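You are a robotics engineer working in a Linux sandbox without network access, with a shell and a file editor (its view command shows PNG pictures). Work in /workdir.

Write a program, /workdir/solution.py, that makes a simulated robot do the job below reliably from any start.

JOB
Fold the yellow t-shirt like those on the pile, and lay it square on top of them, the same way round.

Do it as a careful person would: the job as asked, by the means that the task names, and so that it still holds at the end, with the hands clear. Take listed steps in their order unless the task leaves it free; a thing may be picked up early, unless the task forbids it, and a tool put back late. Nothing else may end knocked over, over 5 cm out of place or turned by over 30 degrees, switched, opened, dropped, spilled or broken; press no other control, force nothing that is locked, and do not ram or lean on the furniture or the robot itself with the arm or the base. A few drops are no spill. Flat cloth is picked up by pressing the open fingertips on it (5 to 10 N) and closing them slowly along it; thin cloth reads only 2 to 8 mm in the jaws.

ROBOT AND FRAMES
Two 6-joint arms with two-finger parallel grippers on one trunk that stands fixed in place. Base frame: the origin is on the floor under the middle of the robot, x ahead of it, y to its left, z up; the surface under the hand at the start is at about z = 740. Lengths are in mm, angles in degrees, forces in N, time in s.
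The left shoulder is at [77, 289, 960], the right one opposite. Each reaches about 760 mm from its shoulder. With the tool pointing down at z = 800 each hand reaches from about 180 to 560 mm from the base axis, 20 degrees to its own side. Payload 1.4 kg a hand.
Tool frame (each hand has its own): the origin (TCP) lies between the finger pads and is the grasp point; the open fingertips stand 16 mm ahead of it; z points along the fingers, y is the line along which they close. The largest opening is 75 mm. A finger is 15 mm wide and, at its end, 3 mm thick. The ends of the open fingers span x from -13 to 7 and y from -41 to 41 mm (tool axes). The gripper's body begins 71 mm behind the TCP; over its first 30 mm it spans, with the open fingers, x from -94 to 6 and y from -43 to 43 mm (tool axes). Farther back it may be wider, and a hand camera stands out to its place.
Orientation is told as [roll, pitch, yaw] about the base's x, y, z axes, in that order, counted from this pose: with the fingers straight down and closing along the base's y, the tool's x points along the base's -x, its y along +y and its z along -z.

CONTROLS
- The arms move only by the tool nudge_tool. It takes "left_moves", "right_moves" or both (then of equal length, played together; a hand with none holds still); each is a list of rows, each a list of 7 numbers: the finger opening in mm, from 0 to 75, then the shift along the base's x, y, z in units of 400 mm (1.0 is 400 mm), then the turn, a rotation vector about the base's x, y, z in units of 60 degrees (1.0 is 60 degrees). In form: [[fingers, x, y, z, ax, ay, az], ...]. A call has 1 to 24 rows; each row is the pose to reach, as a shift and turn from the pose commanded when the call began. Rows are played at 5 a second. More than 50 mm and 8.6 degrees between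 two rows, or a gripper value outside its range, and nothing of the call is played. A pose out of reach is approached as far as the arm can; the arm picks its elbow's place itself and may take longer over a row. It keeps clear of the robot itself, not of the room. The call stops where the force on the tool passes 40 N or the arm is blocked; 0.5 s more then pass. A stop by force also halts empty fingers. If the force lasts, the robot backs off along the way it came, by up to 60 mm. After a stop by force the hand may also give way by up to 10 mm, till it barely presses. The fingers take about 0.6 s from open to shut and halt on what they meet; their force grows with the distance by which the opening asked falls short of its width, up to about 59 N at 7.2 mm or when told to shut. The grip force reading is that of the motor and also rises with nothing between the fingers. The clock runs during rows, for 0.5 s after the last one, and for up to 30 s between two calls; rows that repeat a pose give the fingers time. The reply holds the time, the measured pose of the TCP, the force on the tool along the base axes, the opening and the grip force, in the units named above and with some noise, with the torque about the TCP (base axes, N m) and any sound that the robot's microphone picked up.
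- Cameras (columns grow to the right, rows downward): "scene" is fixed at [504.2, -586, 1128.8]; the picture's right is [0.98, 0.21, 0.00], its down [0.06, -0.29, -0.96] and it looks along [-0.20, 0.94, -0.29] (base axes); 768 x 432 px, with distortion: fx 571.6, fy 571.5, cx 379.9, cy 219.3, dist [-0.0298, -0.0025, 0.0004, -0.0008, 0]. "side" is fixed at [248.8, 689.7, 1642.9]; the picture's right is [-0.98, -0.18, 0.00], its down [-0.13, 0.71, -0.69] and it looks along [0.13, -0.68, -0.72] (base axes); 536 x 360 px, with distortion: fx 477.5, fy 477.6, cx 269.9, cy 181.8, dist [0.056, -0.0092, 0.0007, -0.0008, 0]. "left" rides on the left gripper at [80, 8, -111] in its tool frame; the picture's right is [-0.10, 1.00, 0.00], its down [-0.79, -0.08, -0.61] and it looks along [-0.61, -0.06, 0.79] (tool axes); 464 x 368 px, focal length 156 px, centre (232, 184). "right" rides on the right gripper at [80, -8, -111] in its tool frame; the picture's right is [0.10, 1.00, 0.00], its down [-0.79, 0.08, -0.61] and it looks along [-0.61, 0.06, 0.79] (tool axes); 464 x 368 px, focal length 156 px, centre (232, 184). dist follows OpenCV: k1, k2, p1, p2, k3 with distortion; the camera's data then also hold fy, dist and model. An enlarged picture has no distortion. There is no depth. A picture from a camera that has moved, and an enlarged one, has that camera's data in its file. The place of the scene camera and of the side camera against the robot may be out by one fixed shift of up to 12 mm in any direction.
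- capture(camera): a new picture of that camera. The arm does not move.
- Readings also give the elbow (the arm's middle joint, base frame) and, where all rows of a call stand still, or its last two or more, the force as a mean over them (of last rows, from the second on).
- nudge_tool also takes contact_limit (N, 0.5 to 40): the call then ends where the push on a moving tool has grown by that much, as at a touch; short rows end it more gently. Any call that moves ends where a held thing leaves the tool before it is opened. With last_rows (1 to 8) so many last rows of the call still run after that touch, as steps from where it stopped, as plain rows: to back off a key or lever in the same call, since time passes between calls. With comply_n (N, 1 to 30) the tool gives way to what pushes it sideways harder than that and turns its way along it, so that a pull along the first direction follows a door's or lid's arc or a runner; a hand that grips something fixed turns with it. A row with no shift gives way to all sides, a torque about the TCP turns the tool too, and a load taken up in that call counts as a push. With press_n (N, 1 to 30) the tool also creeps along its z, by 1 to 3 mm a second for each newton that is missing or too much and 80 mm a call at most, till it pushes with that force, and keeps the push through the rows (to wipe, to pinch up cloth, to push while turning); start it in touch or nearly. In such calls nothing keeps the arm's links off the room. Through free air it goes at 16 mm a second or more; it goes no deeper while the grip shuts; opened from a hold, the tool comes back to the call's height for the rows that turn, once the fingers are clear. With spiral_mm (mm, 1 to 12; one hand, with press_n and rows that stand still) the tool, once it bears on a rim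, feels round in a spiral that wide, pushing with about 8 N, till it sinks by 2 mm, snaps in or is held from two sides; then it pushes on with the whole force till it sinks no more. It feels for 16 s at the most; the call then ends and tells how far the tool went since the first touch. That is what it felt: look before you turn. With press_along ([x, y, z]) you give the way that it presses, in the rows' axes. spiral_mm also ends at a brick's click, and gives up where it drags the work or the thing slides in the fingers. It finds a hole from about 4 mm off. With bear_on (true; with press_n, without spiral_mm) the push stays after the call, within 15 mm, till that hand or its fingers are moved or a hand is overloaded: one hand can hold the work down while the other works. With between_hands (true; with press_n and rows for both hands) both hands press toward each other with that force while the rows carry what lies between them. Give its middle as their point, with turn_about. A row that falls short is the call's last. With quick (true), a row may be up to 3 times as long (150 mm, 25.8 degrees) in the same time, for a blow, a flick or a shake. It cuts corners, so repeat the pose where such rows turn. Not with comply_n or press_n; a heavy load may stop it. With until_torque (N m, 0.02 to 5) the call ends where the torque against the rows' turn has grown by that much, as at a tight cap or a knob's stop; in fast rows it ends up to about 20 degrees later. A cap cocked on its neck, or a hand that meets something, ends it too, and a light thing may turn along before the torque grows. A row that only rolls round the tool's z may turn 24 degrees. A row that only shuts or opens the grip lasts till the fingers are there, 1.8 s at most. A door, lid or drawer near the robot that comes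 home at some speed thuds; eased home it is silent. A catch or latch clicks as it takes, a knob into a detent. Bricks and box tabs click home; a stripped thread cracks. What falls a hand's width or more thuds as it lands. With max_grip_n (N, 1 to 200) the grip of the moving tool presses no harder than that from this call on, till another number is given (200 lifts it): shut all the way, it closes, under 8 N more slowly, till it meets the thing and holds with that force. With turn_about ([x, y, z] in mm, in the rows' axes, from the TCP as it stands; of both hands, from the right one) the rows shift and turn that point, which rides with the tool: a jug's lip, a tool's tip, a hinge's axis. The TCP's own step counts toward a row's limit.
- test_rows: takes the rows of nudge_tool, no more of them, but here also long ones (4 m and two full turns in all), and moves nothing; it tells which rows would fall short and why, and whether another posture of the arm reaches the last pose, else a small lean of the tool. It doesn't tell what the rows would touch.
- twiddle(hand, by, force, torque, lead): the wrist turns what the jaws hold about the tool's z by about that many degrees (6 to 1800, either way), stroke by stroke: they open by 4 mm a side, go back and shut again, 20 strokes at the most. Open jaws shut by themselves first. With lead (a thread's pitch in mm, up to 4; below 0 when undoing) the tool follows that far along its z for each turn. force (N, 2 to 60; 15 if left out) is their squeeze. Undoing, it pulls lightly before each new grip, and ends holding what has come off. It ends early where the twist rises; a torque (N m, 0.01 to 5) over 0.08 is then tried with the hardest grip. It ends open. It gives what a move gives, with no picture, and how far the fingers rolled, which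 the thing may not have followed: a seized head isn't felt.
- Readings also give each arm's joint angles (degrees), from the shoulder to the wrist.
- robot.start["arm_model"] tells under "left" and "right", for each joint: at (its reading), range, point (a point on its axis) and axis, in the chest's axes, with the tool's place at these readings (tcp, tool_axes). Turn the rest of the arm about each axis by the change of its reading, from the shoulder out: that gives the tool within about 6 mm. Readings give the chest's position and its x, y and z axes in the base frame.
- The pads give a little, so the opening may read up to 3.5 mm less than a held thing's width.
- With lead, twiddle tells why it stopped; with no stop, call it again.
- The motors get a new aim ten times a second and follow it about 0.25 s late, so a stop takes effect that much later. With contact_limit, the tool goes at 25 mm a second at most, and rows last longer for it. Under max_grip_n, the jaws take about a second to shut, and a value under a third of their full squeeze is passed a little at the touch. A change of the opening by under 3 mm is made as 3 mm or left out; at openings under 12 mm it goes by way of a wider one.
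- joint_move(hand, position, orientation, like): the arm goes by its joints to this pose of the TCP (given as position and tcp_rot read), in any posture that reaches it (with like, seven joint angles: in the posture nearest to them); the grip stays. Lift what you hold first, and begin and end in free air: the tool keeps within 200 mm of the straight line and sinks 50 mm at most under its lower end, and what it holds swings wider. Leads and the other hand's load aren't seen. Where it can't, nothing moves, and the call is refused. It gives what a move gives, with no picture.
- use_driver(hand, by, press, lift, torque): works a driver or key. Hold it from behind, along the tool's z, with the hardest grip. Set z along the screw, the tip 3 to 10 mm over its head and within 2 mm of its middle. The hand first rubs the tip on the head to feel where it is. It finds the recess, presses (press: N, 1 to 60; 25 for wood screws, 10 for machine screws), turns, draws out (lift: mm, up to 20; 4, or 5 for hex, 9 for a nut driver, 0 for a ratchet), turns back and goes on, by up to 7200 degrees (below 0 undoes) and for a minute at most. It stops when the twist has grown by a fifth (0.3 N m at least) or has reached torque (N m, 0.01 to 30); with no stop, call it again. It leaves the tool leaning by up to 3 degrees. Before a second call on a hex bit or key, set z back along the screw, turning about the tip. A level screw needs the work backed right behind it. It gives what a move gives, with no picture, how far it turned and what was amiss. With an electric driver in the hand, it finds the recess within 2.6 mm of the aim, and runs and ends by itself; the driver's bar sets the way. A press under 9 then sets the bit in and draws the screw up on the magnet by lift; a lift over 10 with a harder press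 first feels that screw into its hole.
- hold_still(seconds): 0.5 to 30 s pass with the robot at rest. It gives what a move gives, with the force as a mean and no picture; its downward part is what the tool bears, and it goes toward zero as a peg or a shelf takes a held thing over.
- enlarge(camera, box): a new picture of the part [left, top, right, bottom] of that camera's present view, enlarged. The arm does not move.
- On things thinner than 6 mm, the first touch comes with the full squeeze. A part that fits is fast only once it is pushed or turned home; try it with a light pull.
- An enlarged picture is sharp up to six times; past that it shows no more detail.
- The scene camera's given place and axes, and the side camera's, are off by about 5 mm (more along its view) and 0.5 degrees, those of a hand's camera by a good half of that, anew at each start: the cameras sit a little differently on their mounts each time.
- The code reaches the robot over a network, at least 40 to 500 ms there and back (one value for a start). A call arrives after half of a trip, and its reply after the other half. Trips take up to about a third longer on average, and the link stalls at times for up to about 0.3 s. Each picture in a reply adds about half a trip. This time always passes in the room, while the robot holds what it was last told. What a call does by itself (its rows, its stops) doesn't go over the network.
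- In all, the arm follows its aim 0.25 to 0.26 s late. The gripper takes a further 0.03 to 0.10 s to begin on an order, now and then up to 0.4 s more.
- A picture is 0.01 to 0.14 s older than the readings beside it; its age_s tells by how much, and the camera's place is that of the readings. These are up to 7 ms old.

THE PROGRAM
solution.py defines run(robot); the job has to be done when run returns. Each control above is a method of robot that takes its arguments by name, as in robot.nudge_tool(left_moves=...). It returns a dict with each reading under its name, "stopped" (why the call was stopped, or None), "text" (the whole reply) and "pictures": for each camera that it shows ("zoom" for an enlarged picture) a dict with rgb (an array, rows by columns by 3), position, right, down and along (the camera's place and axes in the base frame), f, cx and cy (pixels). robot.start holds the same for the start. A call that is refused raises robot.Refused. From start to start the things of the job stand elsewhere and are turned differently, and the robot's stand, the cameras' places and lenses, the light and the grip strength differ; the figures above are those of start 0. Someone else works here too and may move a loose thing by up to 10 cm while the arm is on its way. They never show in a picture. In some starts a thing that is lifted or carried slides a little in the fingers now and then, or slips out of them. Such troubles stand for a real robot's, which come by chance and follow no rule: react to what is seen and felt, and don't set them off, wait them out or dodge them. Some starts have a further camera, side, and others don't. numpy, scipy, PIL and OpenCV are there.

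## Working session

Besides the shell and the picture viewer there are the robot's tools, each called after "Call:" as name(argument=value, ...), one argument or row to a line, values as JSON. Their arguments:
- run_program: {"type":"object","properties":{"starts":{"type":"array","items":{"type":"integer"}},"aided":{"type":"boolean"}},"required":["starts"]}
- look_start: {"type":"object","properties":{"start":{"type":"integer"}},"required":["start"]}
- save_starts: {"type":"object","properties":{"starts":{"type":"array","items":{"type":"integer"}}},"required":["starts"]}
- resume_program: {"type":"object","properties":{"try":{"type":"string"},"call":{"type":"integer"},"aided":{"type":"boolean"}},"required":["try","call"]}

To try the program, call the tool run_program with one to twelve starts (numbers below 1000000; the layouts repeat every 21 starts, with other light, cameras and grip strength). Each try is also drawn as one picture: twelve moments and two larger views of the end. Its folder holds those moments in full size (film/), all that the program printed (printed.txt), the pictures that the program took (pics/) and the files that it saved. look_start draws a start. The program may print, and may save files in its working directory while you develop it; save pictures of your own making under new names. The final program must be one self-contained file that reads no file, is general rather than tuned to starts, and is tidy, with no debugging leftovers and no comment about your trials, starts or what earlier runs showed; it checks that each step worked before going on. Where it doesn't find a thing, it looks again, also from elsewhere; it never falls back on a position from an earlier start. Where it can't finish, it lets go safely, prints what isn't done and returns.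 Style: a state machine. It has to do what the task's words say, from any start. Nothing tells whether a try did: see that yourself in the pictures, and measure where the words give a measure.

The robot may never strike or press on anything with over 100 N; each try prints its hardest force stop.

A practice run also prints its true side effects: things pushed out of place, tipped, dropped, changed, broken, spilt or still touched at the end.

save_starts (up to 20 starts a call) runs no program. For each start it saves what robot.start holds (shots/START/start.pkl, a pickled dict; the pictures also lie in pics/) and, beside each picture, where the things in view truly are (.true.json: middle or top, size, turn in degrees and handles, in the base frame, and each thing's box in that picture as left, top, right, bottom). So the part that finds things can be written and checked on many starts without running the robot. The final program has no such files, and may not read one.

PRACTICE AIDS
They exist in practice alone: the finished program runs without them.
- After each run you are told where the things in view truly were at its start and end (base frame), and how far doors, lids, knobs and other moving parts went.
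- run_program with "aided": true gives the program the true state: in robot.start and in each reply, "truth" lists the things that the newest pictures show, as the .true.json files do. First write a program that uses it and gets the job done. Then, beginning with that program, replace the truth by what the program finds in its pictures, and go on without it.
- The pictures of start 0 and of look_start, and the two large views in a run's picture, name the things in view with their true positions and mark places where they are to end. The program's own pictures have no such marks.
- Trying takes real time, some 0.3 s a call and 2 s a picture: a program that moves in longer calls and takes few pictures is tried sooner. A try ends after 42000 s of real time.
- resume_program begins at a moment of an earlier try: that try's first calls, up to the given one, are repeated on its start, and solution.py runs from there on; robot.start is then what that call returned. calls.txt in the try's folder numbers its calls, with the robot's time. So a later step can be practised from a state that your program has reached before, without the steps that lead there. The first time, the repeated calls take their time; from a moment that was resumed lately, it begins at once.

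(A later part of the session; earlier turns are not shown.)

Call:
run_program(
  starts=[105000,105001,105002,105003,105004,105005,105006,105007,105011,105012,105013,105015],
)

```text
start 105000: the program ran to its end; ended at 265 s after 87 calls; force stops 0; side effects: none; picture: runs/082_start105000/film.png
truly, at the start (base frame, mm): yellow t-shirt middle [469.0, 71.0, 742.0], its own corners (two of the hem, then the upper outer ends) [[229.0, 225.0, 742.0], [247.0, -107.0, 742.0], [597.0, -175.0, 743.0], [571.0, 329.0, 743.0]], the middle of its top edge [672.0, 82.0, 742.0], 100% lying open; folded yellow t-shirt middle [460.0, -406.0, 771.0], turned -65.0 degrees; folded yellow t-shirt middle [457.0, -405.0, 750.0], turned -67.0 degrees
truly, at the end (base frame, mm): yellow t-shirt middle [437.0, -394.0, 792.0], its own corners (two of the hem, then the upper outer ends) [[505.0, -408.0, 783.0], [539.0, -382.0, 783.0], [455.0, -341.0, 794.0], [452.0, -437.0, 783.0]], the middle of its top edge [548.0, -353.0, 784.0], 28% lying open; folded yellow t-shirt middle [450.0, -395.0, 771.0], turned -71.0 degrees; folded yellow t-shirt middle [450.0, -389.0, 750.0], turned -73.0 degrees

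start 105001: the program ran to its end; ended at 280 s after 87 calls; force stops 0; side effects: none; picture: runs/082_start105001/film.png
truly, at the start (base frame, mm): yellow t-shirt middle [438.0, -22.0, 742.0], its own corners (two of the hem, then the upper outer ends) [[182.0, 103.0, 742.0], [238.0, -225.0, 742.0], [594.0, -252.0, 742.0], [508.0, 246.0, 743.0]], the middle of its top edge [638.0, 12.0, 742.0], 100% lying open; folded yellow t-shirt middle [479.0, -461.0, 771.0], turned -68.0 degrees; folded yellow t-shirt middle [476.0, -457.0, 750.0], turned -71.0 degrees
truly, at the end (base frame, mm): yellow t-shirt middle [454.0, -446.0, 792.0], its own corners (two of the hem, then the upper outer ends) [[540.0, -442.0, 783.0], [567.0, -456.0, 783.0], [473.0, -394.0, 791.0], [465.0, -508.0, 783.0]], the middle of its top edge [564.0, -409.0, 783.0], 27% lying open; folded yellow t-shirt middle [467.0, -440.0, 771.0], turned -75.0 degrees; folded yellow t-shirt middle [468.0, -436.0, 750.0], turned -79.0 degrees

start 105002: the program ran to its end; ended at 240 s after 88 calls; force stops 0; side effects: none; picture: runs/082_start105002/film.png
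truly, at the start (base frame, mm): yellow t-shirt middle [509.0, 69.0, 742.0], its own corners (two of the hem, then the upper outer ends) [[323.0, 285.0, 742.0], [245.0, -38.0, 742.0], [562.0, -203.0, 743.0], [679.0, 288.0, 743.0]], the middle of its top edge [706.0, 22.0, 742.0], 100% lying open; folded yellow t-shirt middle [335.0, -360.0, 771.0], turned -66.0 degrees; folded yellow t-shirt middle [332.0, -359.0, 750.0], turned -68.0 degrees
truly, at the end (base frame, mm): yellow t-shirt middle [320.0, -357.0, 792.0], its own corners (two of the hem, then the upper outer ends) [[402.0, -324.0, 783.0], [438.0, -362.0, 783.0], [344.0, -308.0, 791.0], [337.0, -404.0, 783.0]], the middle of its top edge [424.0, -314.0, 784.0], 28% lying open; folded yellow t-shirt middle [333.0, -353.0, 771.0], turned -69.0 degrees; folded yellow t-shirt middle [341.0, -347.0, 750.0], turned -74.0 degrees

start 105003: the program ran to its end; ended at 331 s after 107 calls; force stops 1, the hardest at 40 N; side effects: tee pile was pushed out of place; picture: runs/082_start105003/film.png
truly, at the start (base frame, mm): yellow t-shirt middle [546.0, 49.0, 742.0], its own corners (two of the hem, then the upper outer ends) [[313.0, 213.0, 742.0], [317.0, -120.0, 742.0], [664.0, -202.0, 743.0], [658.0, 302.0, 743.0]], the middle of its top edge [749.0, 51.0, 742.0], 100% lying open; folded yellow t-shirt middle [378.0, -323.0, 771.0], turned -71.0 degrees; folded yellow t-shirt middle [376.0, -317.0, 750.0], turned -74.0 degrees
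truly, at the end (base frame, mm): yellow t-shirt middle [424.0, -202.0, 753.0], its own corners (two of the hem, then the upper outer ends) [[480.0, -227.0, 742.0], [461.0, -290.0, 747.0], [478.0, -184.0, 755.0], [441.0, -166.0, 741.0]], the middle of its top edge [484.0, -311.0, 742.0], 28% lying open; folded yellow t-shirt middle [532.0, -41.0, 771.0], turned -119.0 degrees; folded yellow t-shirt middle [533.0, -37.0, 750.0], turned -120.0 degrees
Not done: inspect (could not lay the shirt neat and square on the pile)
Not done: return pile (found no way to push the pile back)

start 105004: the program ran to its end; ended at 236 s after 80 calls; force stops 0; side effects: none; picture: runs/082_start105004/film.png
truly, at the start (base frame, mm): yellow t-shirt middle [501.0, 123.0, 742.0], its own corners (two of the hem, then the upper outer ends) [[299.0, 324.0, 742.0], [246.0, -5.0, 742.0], [575.0, -144.0, 743.0], [654.0, 354.0, 743.0]], the middle of its top edge [701.0, 91.0, 742.0], 100% lying open; folded yellow t-shirt middle [365.0, -300.0, 771.0], turned -57.0 degrees; folded yellow t-shirt middle [360.0, -301.0, 750.0], turned -59.0 degrees
truly, at the end (base frame, mm): yellow t-shirt middle [355.0, -292.0, 793.0], its own corners (two of the hem, then the upper outer ends) [[429.0, -264.0, 783.0], [458.0, -261.0, 784.0], [347.0, -240.0, 795.0], [400.0, -309.0, 783.0]], the middle of its top edge [452.0, -235.0, 783.0], 28% lying open; folded yellow t-shirt middle [361.0, -292.0, 771.0], turned -57.0 degrees; folded yellow t-shirt middle [366.0, -290.0, 750.0], turned -64.0 degrees

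start 105005: the program ran to its end; ended at 304 s after 103 calls; force stops 0; side effects: none; picture: runs/082_start105005/film.png
truly, at the start (base frame, mm): yellow t-shirt middle [492.0, 46.0, 742.0], its own corners (two of the hem, then the upper outer ends) [[278.0, 235.0, 742.0], [245.0, -96.0, 742.0], [581.0, -216.0, 743.0], [631.0, 286.0, 743.0]], the middle of its top edge [694.0, 26.0, 742.0], 100% lying open; folded yellow t-shirt middle [551.0, -382.0, 771.0], turned -108.0 degrees; folded yellow t-shirt middle [550.0, -377.0, 750.0], turned -110.0 degrees
truly, at the end (base frame, mm): yellow t-shirt middle [542.0, -361.0, 794.0], its own corners (two of the hem, then the upper outer ends) [[614.0, -386.0, 783.0], [635.0, -442.0, 783.0], [585.0, -343.0, 802.0], [498.0, -374.0, 783.0]], the middle of its top edge [654.0, -377.0, 786.0], 26% lying open; folded yellow t-shirt middle [554.0, -365.0, 771.0], turned -106.0 degrees; folded yellow t-shirt middle [554.0, -369.0, 750.0], turned -108.0 degrees

start 105006: the program ran to its end; ended at 242 s after 80 calls; force stops 0; side effects: none; picture: runs/082_start105006/film.png
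truly, at the start (base frame, mm): yellow t-shirt middle [480.0, 128.0, 742.0], its own corners (two of the hem, then the upper outer ends) [[249.0, 295.0, 742.0], [248.0, -38.0, 742.0], [594.0, -125.0, 743.0], [595.0, 380.0, 743.0]], the middle of its top edge [683.0, 128.0, 742.0], 100% lying open; folded yellow t-shirt middle [318.0, -354.0, 771.0], turned -73.0 degrees; folded yellow t-shirt middle [316.0, -347.0, 750.0], turned -75.0 degrees
truly, at the end (base frame, mm): yellow t-shirt middle [310.0, -340.0, 792.0], its own corners (two of the hem, then the upper outer ends) [[394.0, -343.0, 783.0], [406.0, -382.0, 794.0], [338.0, -301.0, 794.0], [318.0, -387.0, 783.0]], the middle of its top edge [417.0, -315.0, 789.0], 28% lying open; folded yellow t-shirt middle [323.0, -345.0, 771.0], turned -83.0 degrees; folded yellow t-shirt middle [328.0, -338.0, 750.0], turned -87.0 degrees

start 105007: the program ran to its end; ended at 221 s after 73 calls; force stops 0; side effects: none; picture: runs/082_start105007/film.png
truly, at the start (base frame, mm): yellow t-shirt middle [473.0, 79.0, 742.0], its own corners (two of the hem, then the upper outer ends) [[238.0, 240.0, 742.0], [245.0, -93.0, 742.0], [593.0, -171.0, 743.0], [582.0, 334.0, 743.0]], the middle of its top edge [676.0, 83.0, 742.0], 100% lying open; folded yellow t-shirt middle [430.0, -318.0, 771.0], turned -117.0 degrees; folded yellow t-shirt middle [428.0, -309.0, 750.0], turned -120.0 degrees
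truly, at the end (base frame, mm): yellow t-shirt middle [429.0, -318.0, 792.0], its own corners (two of the hem, then the upper outer ends) [[483.0, -376.0, 783.0], [483.0, -388.0, 785.0], [477.0, -297.0, 793.0], [426.0, -374.0, 783.0]], the middle of its top edge [529.0, -370.0, 789.0], 28% lying open; folded yellow t-shirt middle [431.0, -315.0, 771.0], turned -118.0 degrees; folded yellow t-shirt middle [429.0, -307.0, 750.0], turned -120.0 degrees

start 105011: the program ran to its end; ended at 266 s after 91 calls; force stops 0; side effects: none; picture: runs/082_start105011/film.png
truly, at the start (base frame, mm): yellow t-shirt middle [507.0, 160.0, 742.0], its own corners (two of the hem, then the upper outer ends) [[230.0, 227.0, 742.0], [355.0, -81.0, 742.0], [708.0, -31.0, 742.0], [518.0, 437.0, 742.0]], the middle of its top edge [695.0, 236.0, 742.0], 100% lying open; folded yellow t-shirt middle [539.0, -257.0, 771.0], turned -78.0 degrees; folded yellow t-shirt middle [538.0, -248.0, 750.0], turned -81.0 degrees
truly, at the end (base frame, mm): yellow t-shirt middle [556.0, -278.0, 793.0], its own corners (two of the hem, then the upper outer ends) [[639.0, -260.0, 783.0], [621.0, -291.0, 787.0], [560.0, -234.0, 791.0], [597.0, -313.0, 782.0]], the middle of its top edge [662.0, -237.0, 784.0], 28% lying open; folded yellow t-shirt middle [555.0, -282.0, 771.0], turned -68.0 degrees; folded yellow t-shirt middle [556.0, -284.0, 750.0], turned -70.0 degrees

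start 105012: the program ran to its end; ended at 207 s after 73 calls; force stops 0; side effects: none; picture: runs/082_start105012/film.png
truly, at the start (base frame, mm): yellow t-shirt middle [485.0, 157.0, 742.0], its own corners (two of the hem, then the upper outer ends) [[276.0, 351.0, 742.0], [235.0, 20.0, 742.0], [568.0, -107.0, 743.0], [630.0, 393.0, 743.0]], the middle of its top edge [686.0, 132.0, 742.0], 100% lying open; folded yellow t-shirt middle [452.0, -314.0, 771.0], turned -116.0 degrees; folded yellow t-shirt middle [451.0, -305.0, 750.0], turned -118.0 degrees
truly, at the end (base frame, mm): yellow t-shirt middle [443.0, -296.0, 793.0], its own corners (two of the hem, then the upper outer ends) [[511.0, -344.0, 783.0], [508.0, -348.0, 787.0], [487.0, -255.0, 791.0], [438.0, -347.0, 783.0]], the middle of its top edge [551.0, -336.0, 786.0], 27% lying open; folded yellow t-shirt middle [447.0, -302.0, 771.0], turned -107.0 degrees; folded yellow t-shirt middle [445.0, -298.0, 750.0], turned -110.0 degrees

start 105013: the program ran to its end; ended at 227 s after 71 calls; force stops 0; side effects: none; picture: runs/082_start105013/film.png
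truly, at the start (base frame, mm): yellow t-shirt middle [541.0, -59.0, 742.0], its own corners (two of the hem, then the upper outer ends) [[301.0, 95.0, 742.0], [319.0, -238.0, 742.0], [670.0, -304.0, 743.0], [642.0, 199.0, 743.0]], the middle of its top edge [744.0, -48.0, 742.0], 100% lying open; folded yellow t-shirt middle [385.0, -458.0, 771.0], turned -117.0 degrees; folded yellow t-shirt middle [383.0, -449.0, 750.0], turned -120.0 degrees
truly, at the end (base frame, mm): yellow t-shirt middle [385.0, -440.0, 792.0], its own corners (two of the hem, then the upper outer ends) [[471.0, -494.0, 783.0], [459.0, -531.0, 783.0], [433.0, -423.0, 791.0], [357.0, -480.0, 783.0]], the middle of its top edge [483.0, -494.0, 794.0], 28% lying open; folded yellow t-shirt middle [387.0, -442.0, 771.0], turned -119.0 degrees; folded yellow t-shirt middle [386.0, -435.0, 750.0], turned -122.0 degrees

start 105015: the program ran to its end; ended at 258 s after 87 calls; force stops 0; side effects: none; picture: runs/082_start105015/film.png
truly, at the start (base frame, mm): yellow t-shirt middle [515.0, -30.0, 742.0], its own corners (two of the hem, then the upper outer ends) [[267.0, 111.0, 742.0], [303.0, -220.0, 742.0], [656.0, -268.0, 743.0], [602.0, 234.0, 743.0]], the middle of its top edge [717.0, -8.0, 742.0], 100% lying open; folded yellow t-shirt middle [484.0, -490.0, 771.0], turned -69.0 degrees; folded yellow t-shirt middle [482.0, -487.0, 750.0], turned -71.0 degrees
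truly, at the end (base frame, mm): yellow t-shirt middle [476.0, -473.0, 794.0], its own corners (two of the hem, then the upper outer ends) [[578.0, -458.0, 783.0], [586.0, -500.0, 783.0], [482.0, -435.0, 801.0], [477.0, -518.0, 782.0]], the middle of its top edge [579.0, -457.0, 796.0], 26% lying open; folded yellow t-shirt middle [483.0, -468.0, 771.0], turned -79.0 degrees; folded yellow t-shirt middle [485.0, -461.0, 750.0], turned -80.0 degrees
```

```bash
cd /workdir; cat > dev/truth_082.txt <<'EOF'
105000 437 -394 792 548 -353 450 -395 -71 450 -389 -73
105001 454 -446 792 564 -409 467 -440 -75 468 -436 -79
105002 320 -357 792 424 -314 333 -353 -69 341 -347 -74
105003 424 -202 753 484 -311 532 -41 -119 533 -37 -120
105004 355 -292 793 452 -235 361 -292 -57 366 -290 -64
105005 542 -361 794 654 -377 554 -365 -106 554 -369 -108
105006 310 -340 792 417 -315 323 -345 -83 328 -338 -87
105007 429 -318 792 529 -370 431 -315 -118 429 -307 -120
105011 556 -278 793 662 -237 555 -282 -68 556 -284 -70
105012 443 -296 793 551 -336 447 -302 -107 445 -298 -110
105013 385 -440 792 483 -494 387 -442 -119 386 -435 -122
105015 476 -473 794 579 -457 483 -468 -79 485 -461 -80
EOF
cat runs/082_start105003/calls.txt | awk '{printf "%s:%s:%s ", $1,$2,substr($4,1,3)} END {print ""}'; ls runs/082_start105003/pics/*.png | xargs -n1 basename | tr '\n' ' '; ls runs/082_start105003/film
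```

```text
1:2.6:nud 2:2.7:cap 3:2.8:cap 4:11.8:nud 5:11.9:cap 6:12.0:cap 7:14.2:nud 8:15.9:nud 9:17.9:nud 10:18.9:nud 11:22.3:nud 12:25.7:nud 13:31.4:nud 14:32.4:nud 15:34.0:nud 16:38.9:nud 17:39.0:cap 18:42.2:nud 19:42.3:cap 20:45.3:nud 21:45.3:cap 22:47.0:nud 23:48.6:nud 24:51.9:nud 25:53.1:nud 26:55.6:nud 27:55.7:cap 28:60.7:nud 29:60.8:cap 30:62.4:nud 31:64.1:nud 32:66.2:nud 33:67.5:nud 34:71.9:nud 35:72.0:cap 36:76.9:nud 37:77.0:cap 38:78.7:nud 39:80.3:nud 40:82.4:nud 41:83.7:nud 42:87.8:nud 43:87.9:cap 44:90.9:nud 45:91.0:cap 46:97.1:nud 47:97.2:cap 48:97.3:cap 49:100.0:nud 50:101.7:nud 51:107.3:nud 52:108.4:nud 53:112.8:nud 54:117.1:nud 55:121.9:nud 56:125.5:nud 57:129.4:nud 58:133.9:nud 59:138.3:nud 60:139.3:nud 61:140.8:nud 62:145.3:nud 63:159.0:nud 64:160.4:nud 65:164.2:nud 66:171.7:nud 67:177.1:nud 68:182.4:nud 69:187.8:nud 70:193.2:nud 71:198.3:nud 72:199.1:nud 73:200.6:nud 74:204.8:nud 75:205.6:joi 76:206.4:joi 77:213.8:nud 78:219.3:nud 79:224.7:nud 80:230.1:nud 81:235.5:nud 82:240.9:nud 83:246.3:nud 84:250.6:nud 85:253.1:nud 86:253.2:cap 87:257.4:nud 88:264.8:nud 89:270.3:nud 90:275.7:nud 91:281.1:nud 92:286.5:nud 93:291.9:nud 94:297.2:nud 95:301.6:nud 96:304.1:nud 97:304.2:cap 98:307.2:nud 99:307.2:cap 100:314.3:nud 101:315.9:nud 102:319.5:nud 103:320.9:nud 104:326.1:nud 105:326.2:cap 106:331.1:nud 
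000_left.png 000_right.png 000_scene.png 000_side.png 002_left.png 003_right.png 006_left.png 007_right.png 022_left.png 024_right.png 027_right.png 034_right.png 037_right.png 045_right.png 047_right.png 056_right.png 058_left.png 061_left.png 062_right.png 114_right.png 128_right.png 130_right.png 137_right.png 00_0s.png
01_26s.png
02_45s.png
03_66s.png
04_82s.png
05_107s.png
06_134s.png
07_172s.png
08_205s.png
09_251s.png
10_297s.png
11_331s.png
```

View /workdir/runs/082_start105003/film.png

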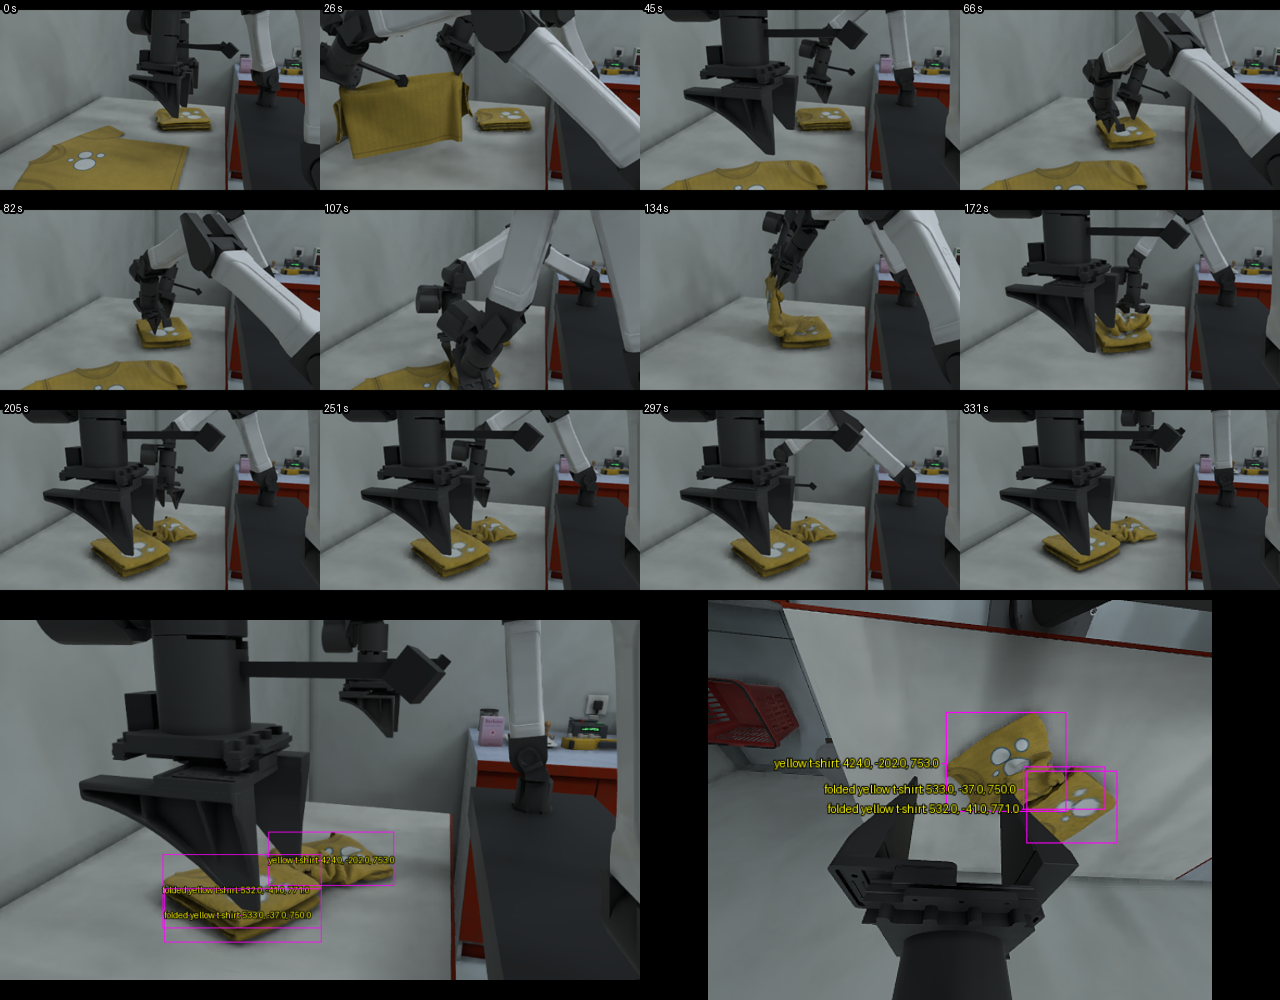

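```bash
cd /workdir; ls runs/082_start105003 runs/082_start105003/film runs/082_start105003/pics | head -120; cat runs/082_start105003/printed.txt; cat runs/082_start105003/calls.txt | tail -40
```

```text
runs/082_start105003:
calls.txt
film
film.png
pics
printed.txt
solution.py

runs/082_start105003/film:
00_0s.png
01_26s.png
02_45s.png
03_66s.png
04_82s.png
05_107s.png
06_134s.png
07_172s.png
08_205s.png
09_251s.png
10_297s.png
11_331s.png

runs/082_start105003/pics:
000_left.json
000_left.png
000_right.json
000_right.png
000_scene.json
000_scene.png
000_side.json
000_side.png
002_left.json
002_left.png
003_right.json
003_right.png
006_left.json
006_left.png
007_right.json
007_right.png
022_left.json
022_left.png
024_right.json
024_right.png
027_right.json
027_right.png
034_right.json
034_right.png
037_right.json
037_right.png
045_right.json
045_right.png
047_right.json
047_right.png
056_right.json
056_right.png
058_left.json
058_left.png
061_left.json
061_left.png
062_right.json
062_right.png
114_right.json
114_right.png
128_right.json
128_right.png
130_right.json
130_right.png
137_right.json
137_right.png
Not done: inspect (could not lay the shirt neat and square on the pile)
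Not done: return pile (found no way to push the pile back)
67 177.1 s nudge_tool
68 182.4 s nudge_tool
69 187.8 s nudge_tool
70 193.2 s nudge_tool
71 198.3 s nudge_tool
72 199.1 s nudge_tool
73 200.6 s nudge_tool
74 204.8 s nudge_tool
75 205.6 s joint_move
76 206.4 s joint_move
77 213.8 s nudge_tool
78 219.3 s nudge_tool
79 224.7 s nudge_tool
80 230.1 s nudge_tool
81 235.5 s nudge_tool
82 240.9 s nudge_tool
83 246.3 s nudge_tool
84 250.6 s nudge_tool
85 253.1 s nudge_tool
86 253.2 s capture
87 257.4 s nudge_tool
88 264.8 s nudge_tool
89 270.3 s nudge_tool
90 275.7 s nudge_tool
91 281.1 s nudge_tool
92 286.5 s nudge_tool
93 291.9 s nudge_tool
94 297.2 s nudge_tool
95 301.6 s nudge_tool
96 304.1 s nudge_tool
97 304.2 s capture
98 307.2 s nudge_tool
99 307.2 s capture
100 314.3 s nudge_tool
101 315.9 s nudge_tool
102 319.5 s nudge_tool
103 320.9 s nudge_tool
104 326.1 s nudge_tool
105 326.2 s capture
106 331.1 s nudge_tool
```

```bash
cd /workdir; wc -l dev/core.py dev/see.py dev/plan.py dev/job.py; cat dev/job.py
```

```text
  330 dev/core.py
  201 dev/see.py
  311 dev/plan.py
  284 dev/job.py
 1126 total


# ----------------------------------------------------------------- the job

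class Job:
    """Each state does one step, checks it and returns the next state."""

    PARKED = {h: Pose(above([330, SIDE[h] * 330], 240), facing(0), 75.0) for h in HANDS}

    def __init__(self, robot):
        self.robot, self.arms, self.eyes = robot, Arms(robot), Eyes()
        self.shirt = self.halved = self.pile = self.home = None
        self.laid = False
        self.trail, self.attempts, self.undone = [], Counter(), []

    def run(self):
        state = self.survey
        while state:
            try:
                state = state()
            except (Halted, Unfinished, self.robot.Refused) as trouble:
                state = self.recover(state, trouble)
        for step in self.undone:
            print("Not done:", step)

    def recover(self, state, trouble):
        """Sets down what is held and frees the hands; then tries the step anew, or gives it up and tidies."""
        with suppress(Halted, self.robot.Refused):
            self.set_down()
        with suppress(Halted, self.robot.Refused):
            self.let_go([h for h in HANDS if self.arms.pose[h].tip[2] < TABLE + 120], 30)
        self.attempts["recover"] += 1
        if not isinstance(trouble, Unfinished) and self.attempts["recover"] <= 6:
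            if state == self.fold_onto_pile:
                return self.smooth if self.laid else self.check_halved
            return self.survey if state == self.halve else state
        self.undone.append(f"{state.__name__.replace('_', ' ')} ({trouble})")
        if state == self.park:
            return None
        return self.return_pile if self.home and state != self.return_pile else self.park

    def attempt(self, step, most):
        self.attempts[step] += 1
        if self.attempts[step] > most:
            raise Unfinished(f"could not {step}")
        return self.attempts[step]

    # ---- seeing

    def view(self, hand, reply):
        return View(hand, reply["pictures"][hand], self.arms.read(hand))

    def look(self, *hands):
        return [self.view(hand, self.robot.capture(camera=hand)) for hand in hands]

    def locate(self, pattern, views, guess=None, covered=None):
        """The pattern's pose in these pictures, or None."""
        frame, score = self.eyes.search(views, pattern, guess, covered)
        if score < 0.25:
            return None
        frame, agreement = self.eyes.fit(views, pattern, frame)
        self.arms.offsets = dict(zip(HANDS, self.eyes.errors[:, :6]))
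        return frame if agreement > pattern.enough else None

    def find(self, pattern, hand, guess, covered=None):
        """Looks down on the thing, and from other places if it is not where it was expected; gives pose and picture."""
        for shift, swing in (([0, 0], 0), ([0, 0], 30), ([-60, -90], 0), ([-60, 90], 0)):
            self.travel({**self.PARKED, hand: overlooking(hand, guess.origin + shift, swing)})
            views = self.look(hand)
            frame = self.locate(pattern, views, guess, covered)
            if frame:
                return frame, views
        raise Unfinished(f"could not find the {pattern.name}")

    def find_pile(self):
        self.pile, views = self.find(STACK if self.laid else PILE, "right", self.pile, self.under_halved)
        return views

    def find_halved(self):
        self.halved, views = self.find(HALVED, "left", self.halved, self.under_pile)
        return views

    def under_halved(self, places):
        return HALVED.covers(self.halved, places) & (not self.laid)

    def under_pile(self, places):
        return STACK.covers(self.pile, places)

    # ---- moving

    def travel(self, goals, height=130.0):
        """Takes the hands to their goals through free air, one after the other if they would meet."""
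        goals = {h: goal for h, goal in goals.items() if not self.arms.pose[h].same_as(goal)}
        for routes in best_way(self.arms.pose, goals, height) if goals else []:
            self.arms.move(routes, step=45, turn=7.5, hold=1)
        self.arms.anchor()

    def near_down(self, goals):
        """Lowers the fingertips to just above the goals; returns the shifts that make up for their misses."""
        self.arms.move({h: replace(p, tip=p.tip + 16 * UP) for h, p in goals.items()}, step=22, hold=1)
        return {h: (self.arms.pose[h].tip - self.arms.tip(h)) * 0.8 for h in goals}

    def press(self, goals, push):
        """Sets the fingertips on the goals and leans on them."""
        miss = self.near_down(goals)
        self.arms.move({h: [replace(p, tip=p.tip + miss[h] + height * UP, push=push * part)
                            for height, part in ((8, 0), (0, 0), (0, 0.5), (0, 1))] for h, p in goals.items()}, hold=1)

    def pinch(self, goals, least):
        """Gathers the cloth between the fingers; a hand that gets too little tries farther in, else both let go."""
        across = axes(heading_of(goals["right"].tip - goals["left"].tip))[0]
        for push, most, inward in PINCHES:
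            self.press({h: replace(p, tip=p.tip + np.r_[SIDE[h] * inward * across, 0], gap=min(p.gap, most))
                        for h, p in goals.items()}, push)
            self.arms.move({h: self.arms.change(h, gap=0) for h in goals})
            self.arms.move({h: self.arms.change(h, push=0) for h in goals}, hold=1)
            goals = {h: p for h, p in goals.items() if self.arms.opening(h) < least[h]}
            if not goals:
                return True
            self.let_go(goals, 30)
        self.let_go(HANDS, 30)
        return False

    def let_go(self, hands, gap):
        self.trail = []
        self.arms.move({h: self.arms.change(h, gap=max(gap, self.arms.pose[h].gap)) for h in hands})
        back = {h: self.arms.change(h, 5 * UP - 25 * self.arms.pose[h].rot[:, 2], push=0) for h in hands}
        self.arms.move({h: [back[h], raised(h, back[h], 35)] for h in hands}, step=25)

    def spread(self):
        """Half the distance between the hands that keeps the held cloth taut."""
        return np.linalg.norm(self.arms.tip("left") - self.arms.tip("right")) / 2 + 4

    def carry(self, stations, step):
        """Takes the held cloth through the stations, going on after one stop, and checks that both hands have it."""
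        self.trail = (self.trail or [dict(self.arms.pose)]) + stations
        try:
            self.arms.move(by_hand(stations), step=step)
        except Halted:
            self.arms.move(by_hand(stations[min(self.nearest(stations) + 1, len(stations) - 1):]), step=step * 0.7)
        if min(map(self.arms.opening, HANDS)) < 1.2:
            raise Halted("the shirt slipped out of a hand")

    def nearest(self, stations):
        return int(np.argmin([np.linalg.norm(station["left"].tip - self.arms.tip("left")) for station in stations]))

    def set_down(self):
        """Takes held cloth back the way it came."""
        if self.trail:
            self.arms.move(by_hand(self.trail[self.nearest(self.trail)::-1]), step=22)
            self.let_go(HANDS, 26)

    # ---- states

    def survey(self):
        """Finds the open shirt and the pile, from another place each time."""
        count = self.attempt("find the open shirt and the pile", 4)
        views = [self.view(h, self.robot.start) for h in HANDS] if count == 1 else []
        ahead, left = [(380, 40), (340, -100), (400, 120), (380, 0)][count - 1]
        self.travel({h: reaching(h, above([ahead, left + SIDE[h] * 120], 290), facing(0, 12), 75.0) for h in HANDS})
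        views += self.look(*HANDS)
        self.shirt = self.locate(FLAT, views)
        if self.shirt is None:
            return self.survey
        pile, score = self.eyes.search(views, PILE, None, lambda places: FLAT.covers(self.shirt, places))
        self.pile = pile if score > 0.45 else self.pile
        return self.grip_shirt if self.pile else self.survey

    def grip_shirt(self):
        """Looks again from close by and pinches the shirt on its fold line."""
        self.attempt("pick up the shirt", 5)
        expected = self.shirt
        self.travel({h: raised(h, p, 55) for h, p in middle_grips(expected).items()})
        self.shirt = self.locate(FLAT, self.look(*HANDS), expected)
        if self.shirt is None:
            return self.survey
        if not self.shirt.near(expected, 20, 5):
            return self.grip_shirt
        return self.halve if self.pinch(middle_grips(self.shirt), {"left": 2.0, "right": 2.0}) else self.grip_shirt

    def halve(self):
        """Lays the shirt down folded across, with its lower half underneath."""
        for stations, step in zip(halving(self.shirt, self.spread()), (25, 22, 18)):
            self.carry(stations, step)
        self.let_go(HANDS, 26)
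        self.halved = HALVING_PLACE.shifted(HALF_LENGTH - 8)
        return self.check_halved

    def check_halved(self):
        """Goes on only if the shirt shows the outline and the print of a halved one."""
        self.find_halved()
        return self.draw_pile

    def draw_pile(self):
        """Slides the pile by its top till both hands reach all of it, and notes where it stood."""
        self.find_pile()
        if self.pile.near(FOLDING_PLACE, 22, 9):
            return self.grip_halved
        self.attempt("bring the pile within reach of both hands", 6)
        paths, goal = sliding(self.pile)
        self.travel({h: raised(h, path[0], 60) for h, path in paths.items()})
        seen = self.locate(PILE, self.look("right"), self.pile, self.under_halved)
        if seen and not seen.near(self.pile, 20, 8):
            return self.draw_pile
        self.home = self.home or self.pile
        self.press({h: path[0] for h, path in paths.items()}, 6)
        self.pile = self.pile.toward(goal, 0.5)
        pressing = {h: [replace(p, push=6) for p in path[1:]] for h, path in paths.items()}
        self.arms.move(pressing, step=18, turn=4, hold=1)
        self.pile = goal
        self.arms.move({h: [path[-1], raised(h, path[-1], 50)] for h, path in paths.items()}, step=25)
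        return self.draw_pile

    def grip_halved(self):
        """Pinches all layers of the halved shirt on the line that becomes its right edge."""
        self.attempt("pick up the halved shirt", 5)
        overview = self.find_halved()
        self.travel({h: raised(h, p, 50) for h, p in side_grips(self.halved).items()})
        seen = self.locate(HALVED, overview + self.look(*HANDS), self.halved, self.under_pile)
        if seen is None or not seen.near(self.halved, 25, 8):
            return self.grip_halved
        self.halved = seen
        return self.fold_onto_pile if self.pinch(side_grips(seen), {"left": 3.0, "right": 3.7}) else self.grip_halved

    def fold_onto_pile(self):
        """Lays the shirt twice: the first time shakes its layers into line."""
        line, spread = self.halved.shifted(GRIP_MIDDLE, SIDE_GRIP), self.spread()
        self.carry(hoisting(line, spread), 28)
        self.carry(bringing(line, self.pile, spread), 25)
        for stations, step in ((LAY_DOWN, 22), (FOLD_OVER, 20), (LIFT_OFF, 25), (LAY_DOWN, 22), (FOLD_OVER, 16)):
            self.carry(over_pile(self.pile, spread, stations), step)
        self.laid = True
        self.let_go(HANDS, 24)
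        return self.smooth

    def smooth(self):
        """Stretches and pats the creases out of the folded shirt."""
        path = smoothing(self.pile)
        self.travel({"left": self.PARKED["left"], "right": path[0]})
        self.arms.move({"right": path}, step=25, hold=1)
        return self.inspect

    def inspect(self):
        """Checks that the print lies flat in the middle of the pile and that no cloth hangs over."""
        pile = self.pile
        views = self.find_pile()
        shirt, agreement = self.eyes.fit(views, PRINT, self.pile)
        if agreement > PRINT.enough and shirt.near(pile, 30, 12) and self.eyes.overhang(views[0], pile) <= 25:
            return self.return_pile if self.home else self.park
        self.attempt("lay the shirt neat and square on the pile", 1)
        self.pile = pile
        return self.smooth

    def return_pile(self):
        """Pushes the pile back by its sides, looking after each push, till it is where it stood."""
        views, found = self.find_pile(), None
        pushes = min(self.attempts["push the pile back"], 4)
        if not self.pile.near(self.home, 22 + 4 * pushes, 14 + 2 * pushes):
            found = push_home(self.pile, self.home, 2.6, spare=20) or push_home(self.pile, self.home, 2.6)
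        if not found and self.pile.near(self.home, 38, 22):
            if self.laid and self.eyes.overhang(views[0], self.pile) > 45:
                raise Unfinished("the pile is not in one piece")
            return self.park
        self.attempt("push the pile back", 9)
        found = found or push_round(self.pile, self.home)
        if not found:
            raise Unfinished("found no way to push the pile back")
        push, path = found
        self.travel({"right": raised("right", path[0], 85)})
        miss = self.near_down({"right": path[0]})["right"]
        path = [replace(p, tip=p.tip + miss * (k < 2)) for k, p in enumerate(path)]
        self.pile = push.frame(0.5)
        self.arms.move({"right": path[:-1]}, step=14, turn=6, hold=1)
        self.pile = push.frame(1)
        self.arms.move({"right": [path[-1], raised("right", path[-1], 85)]}, step=30)
        return self.return_pile

    def park(self):
        """Takes the hands clear."""
        self.travel(self.PARKED)


def run(robot):
    Job(robot).run()
```

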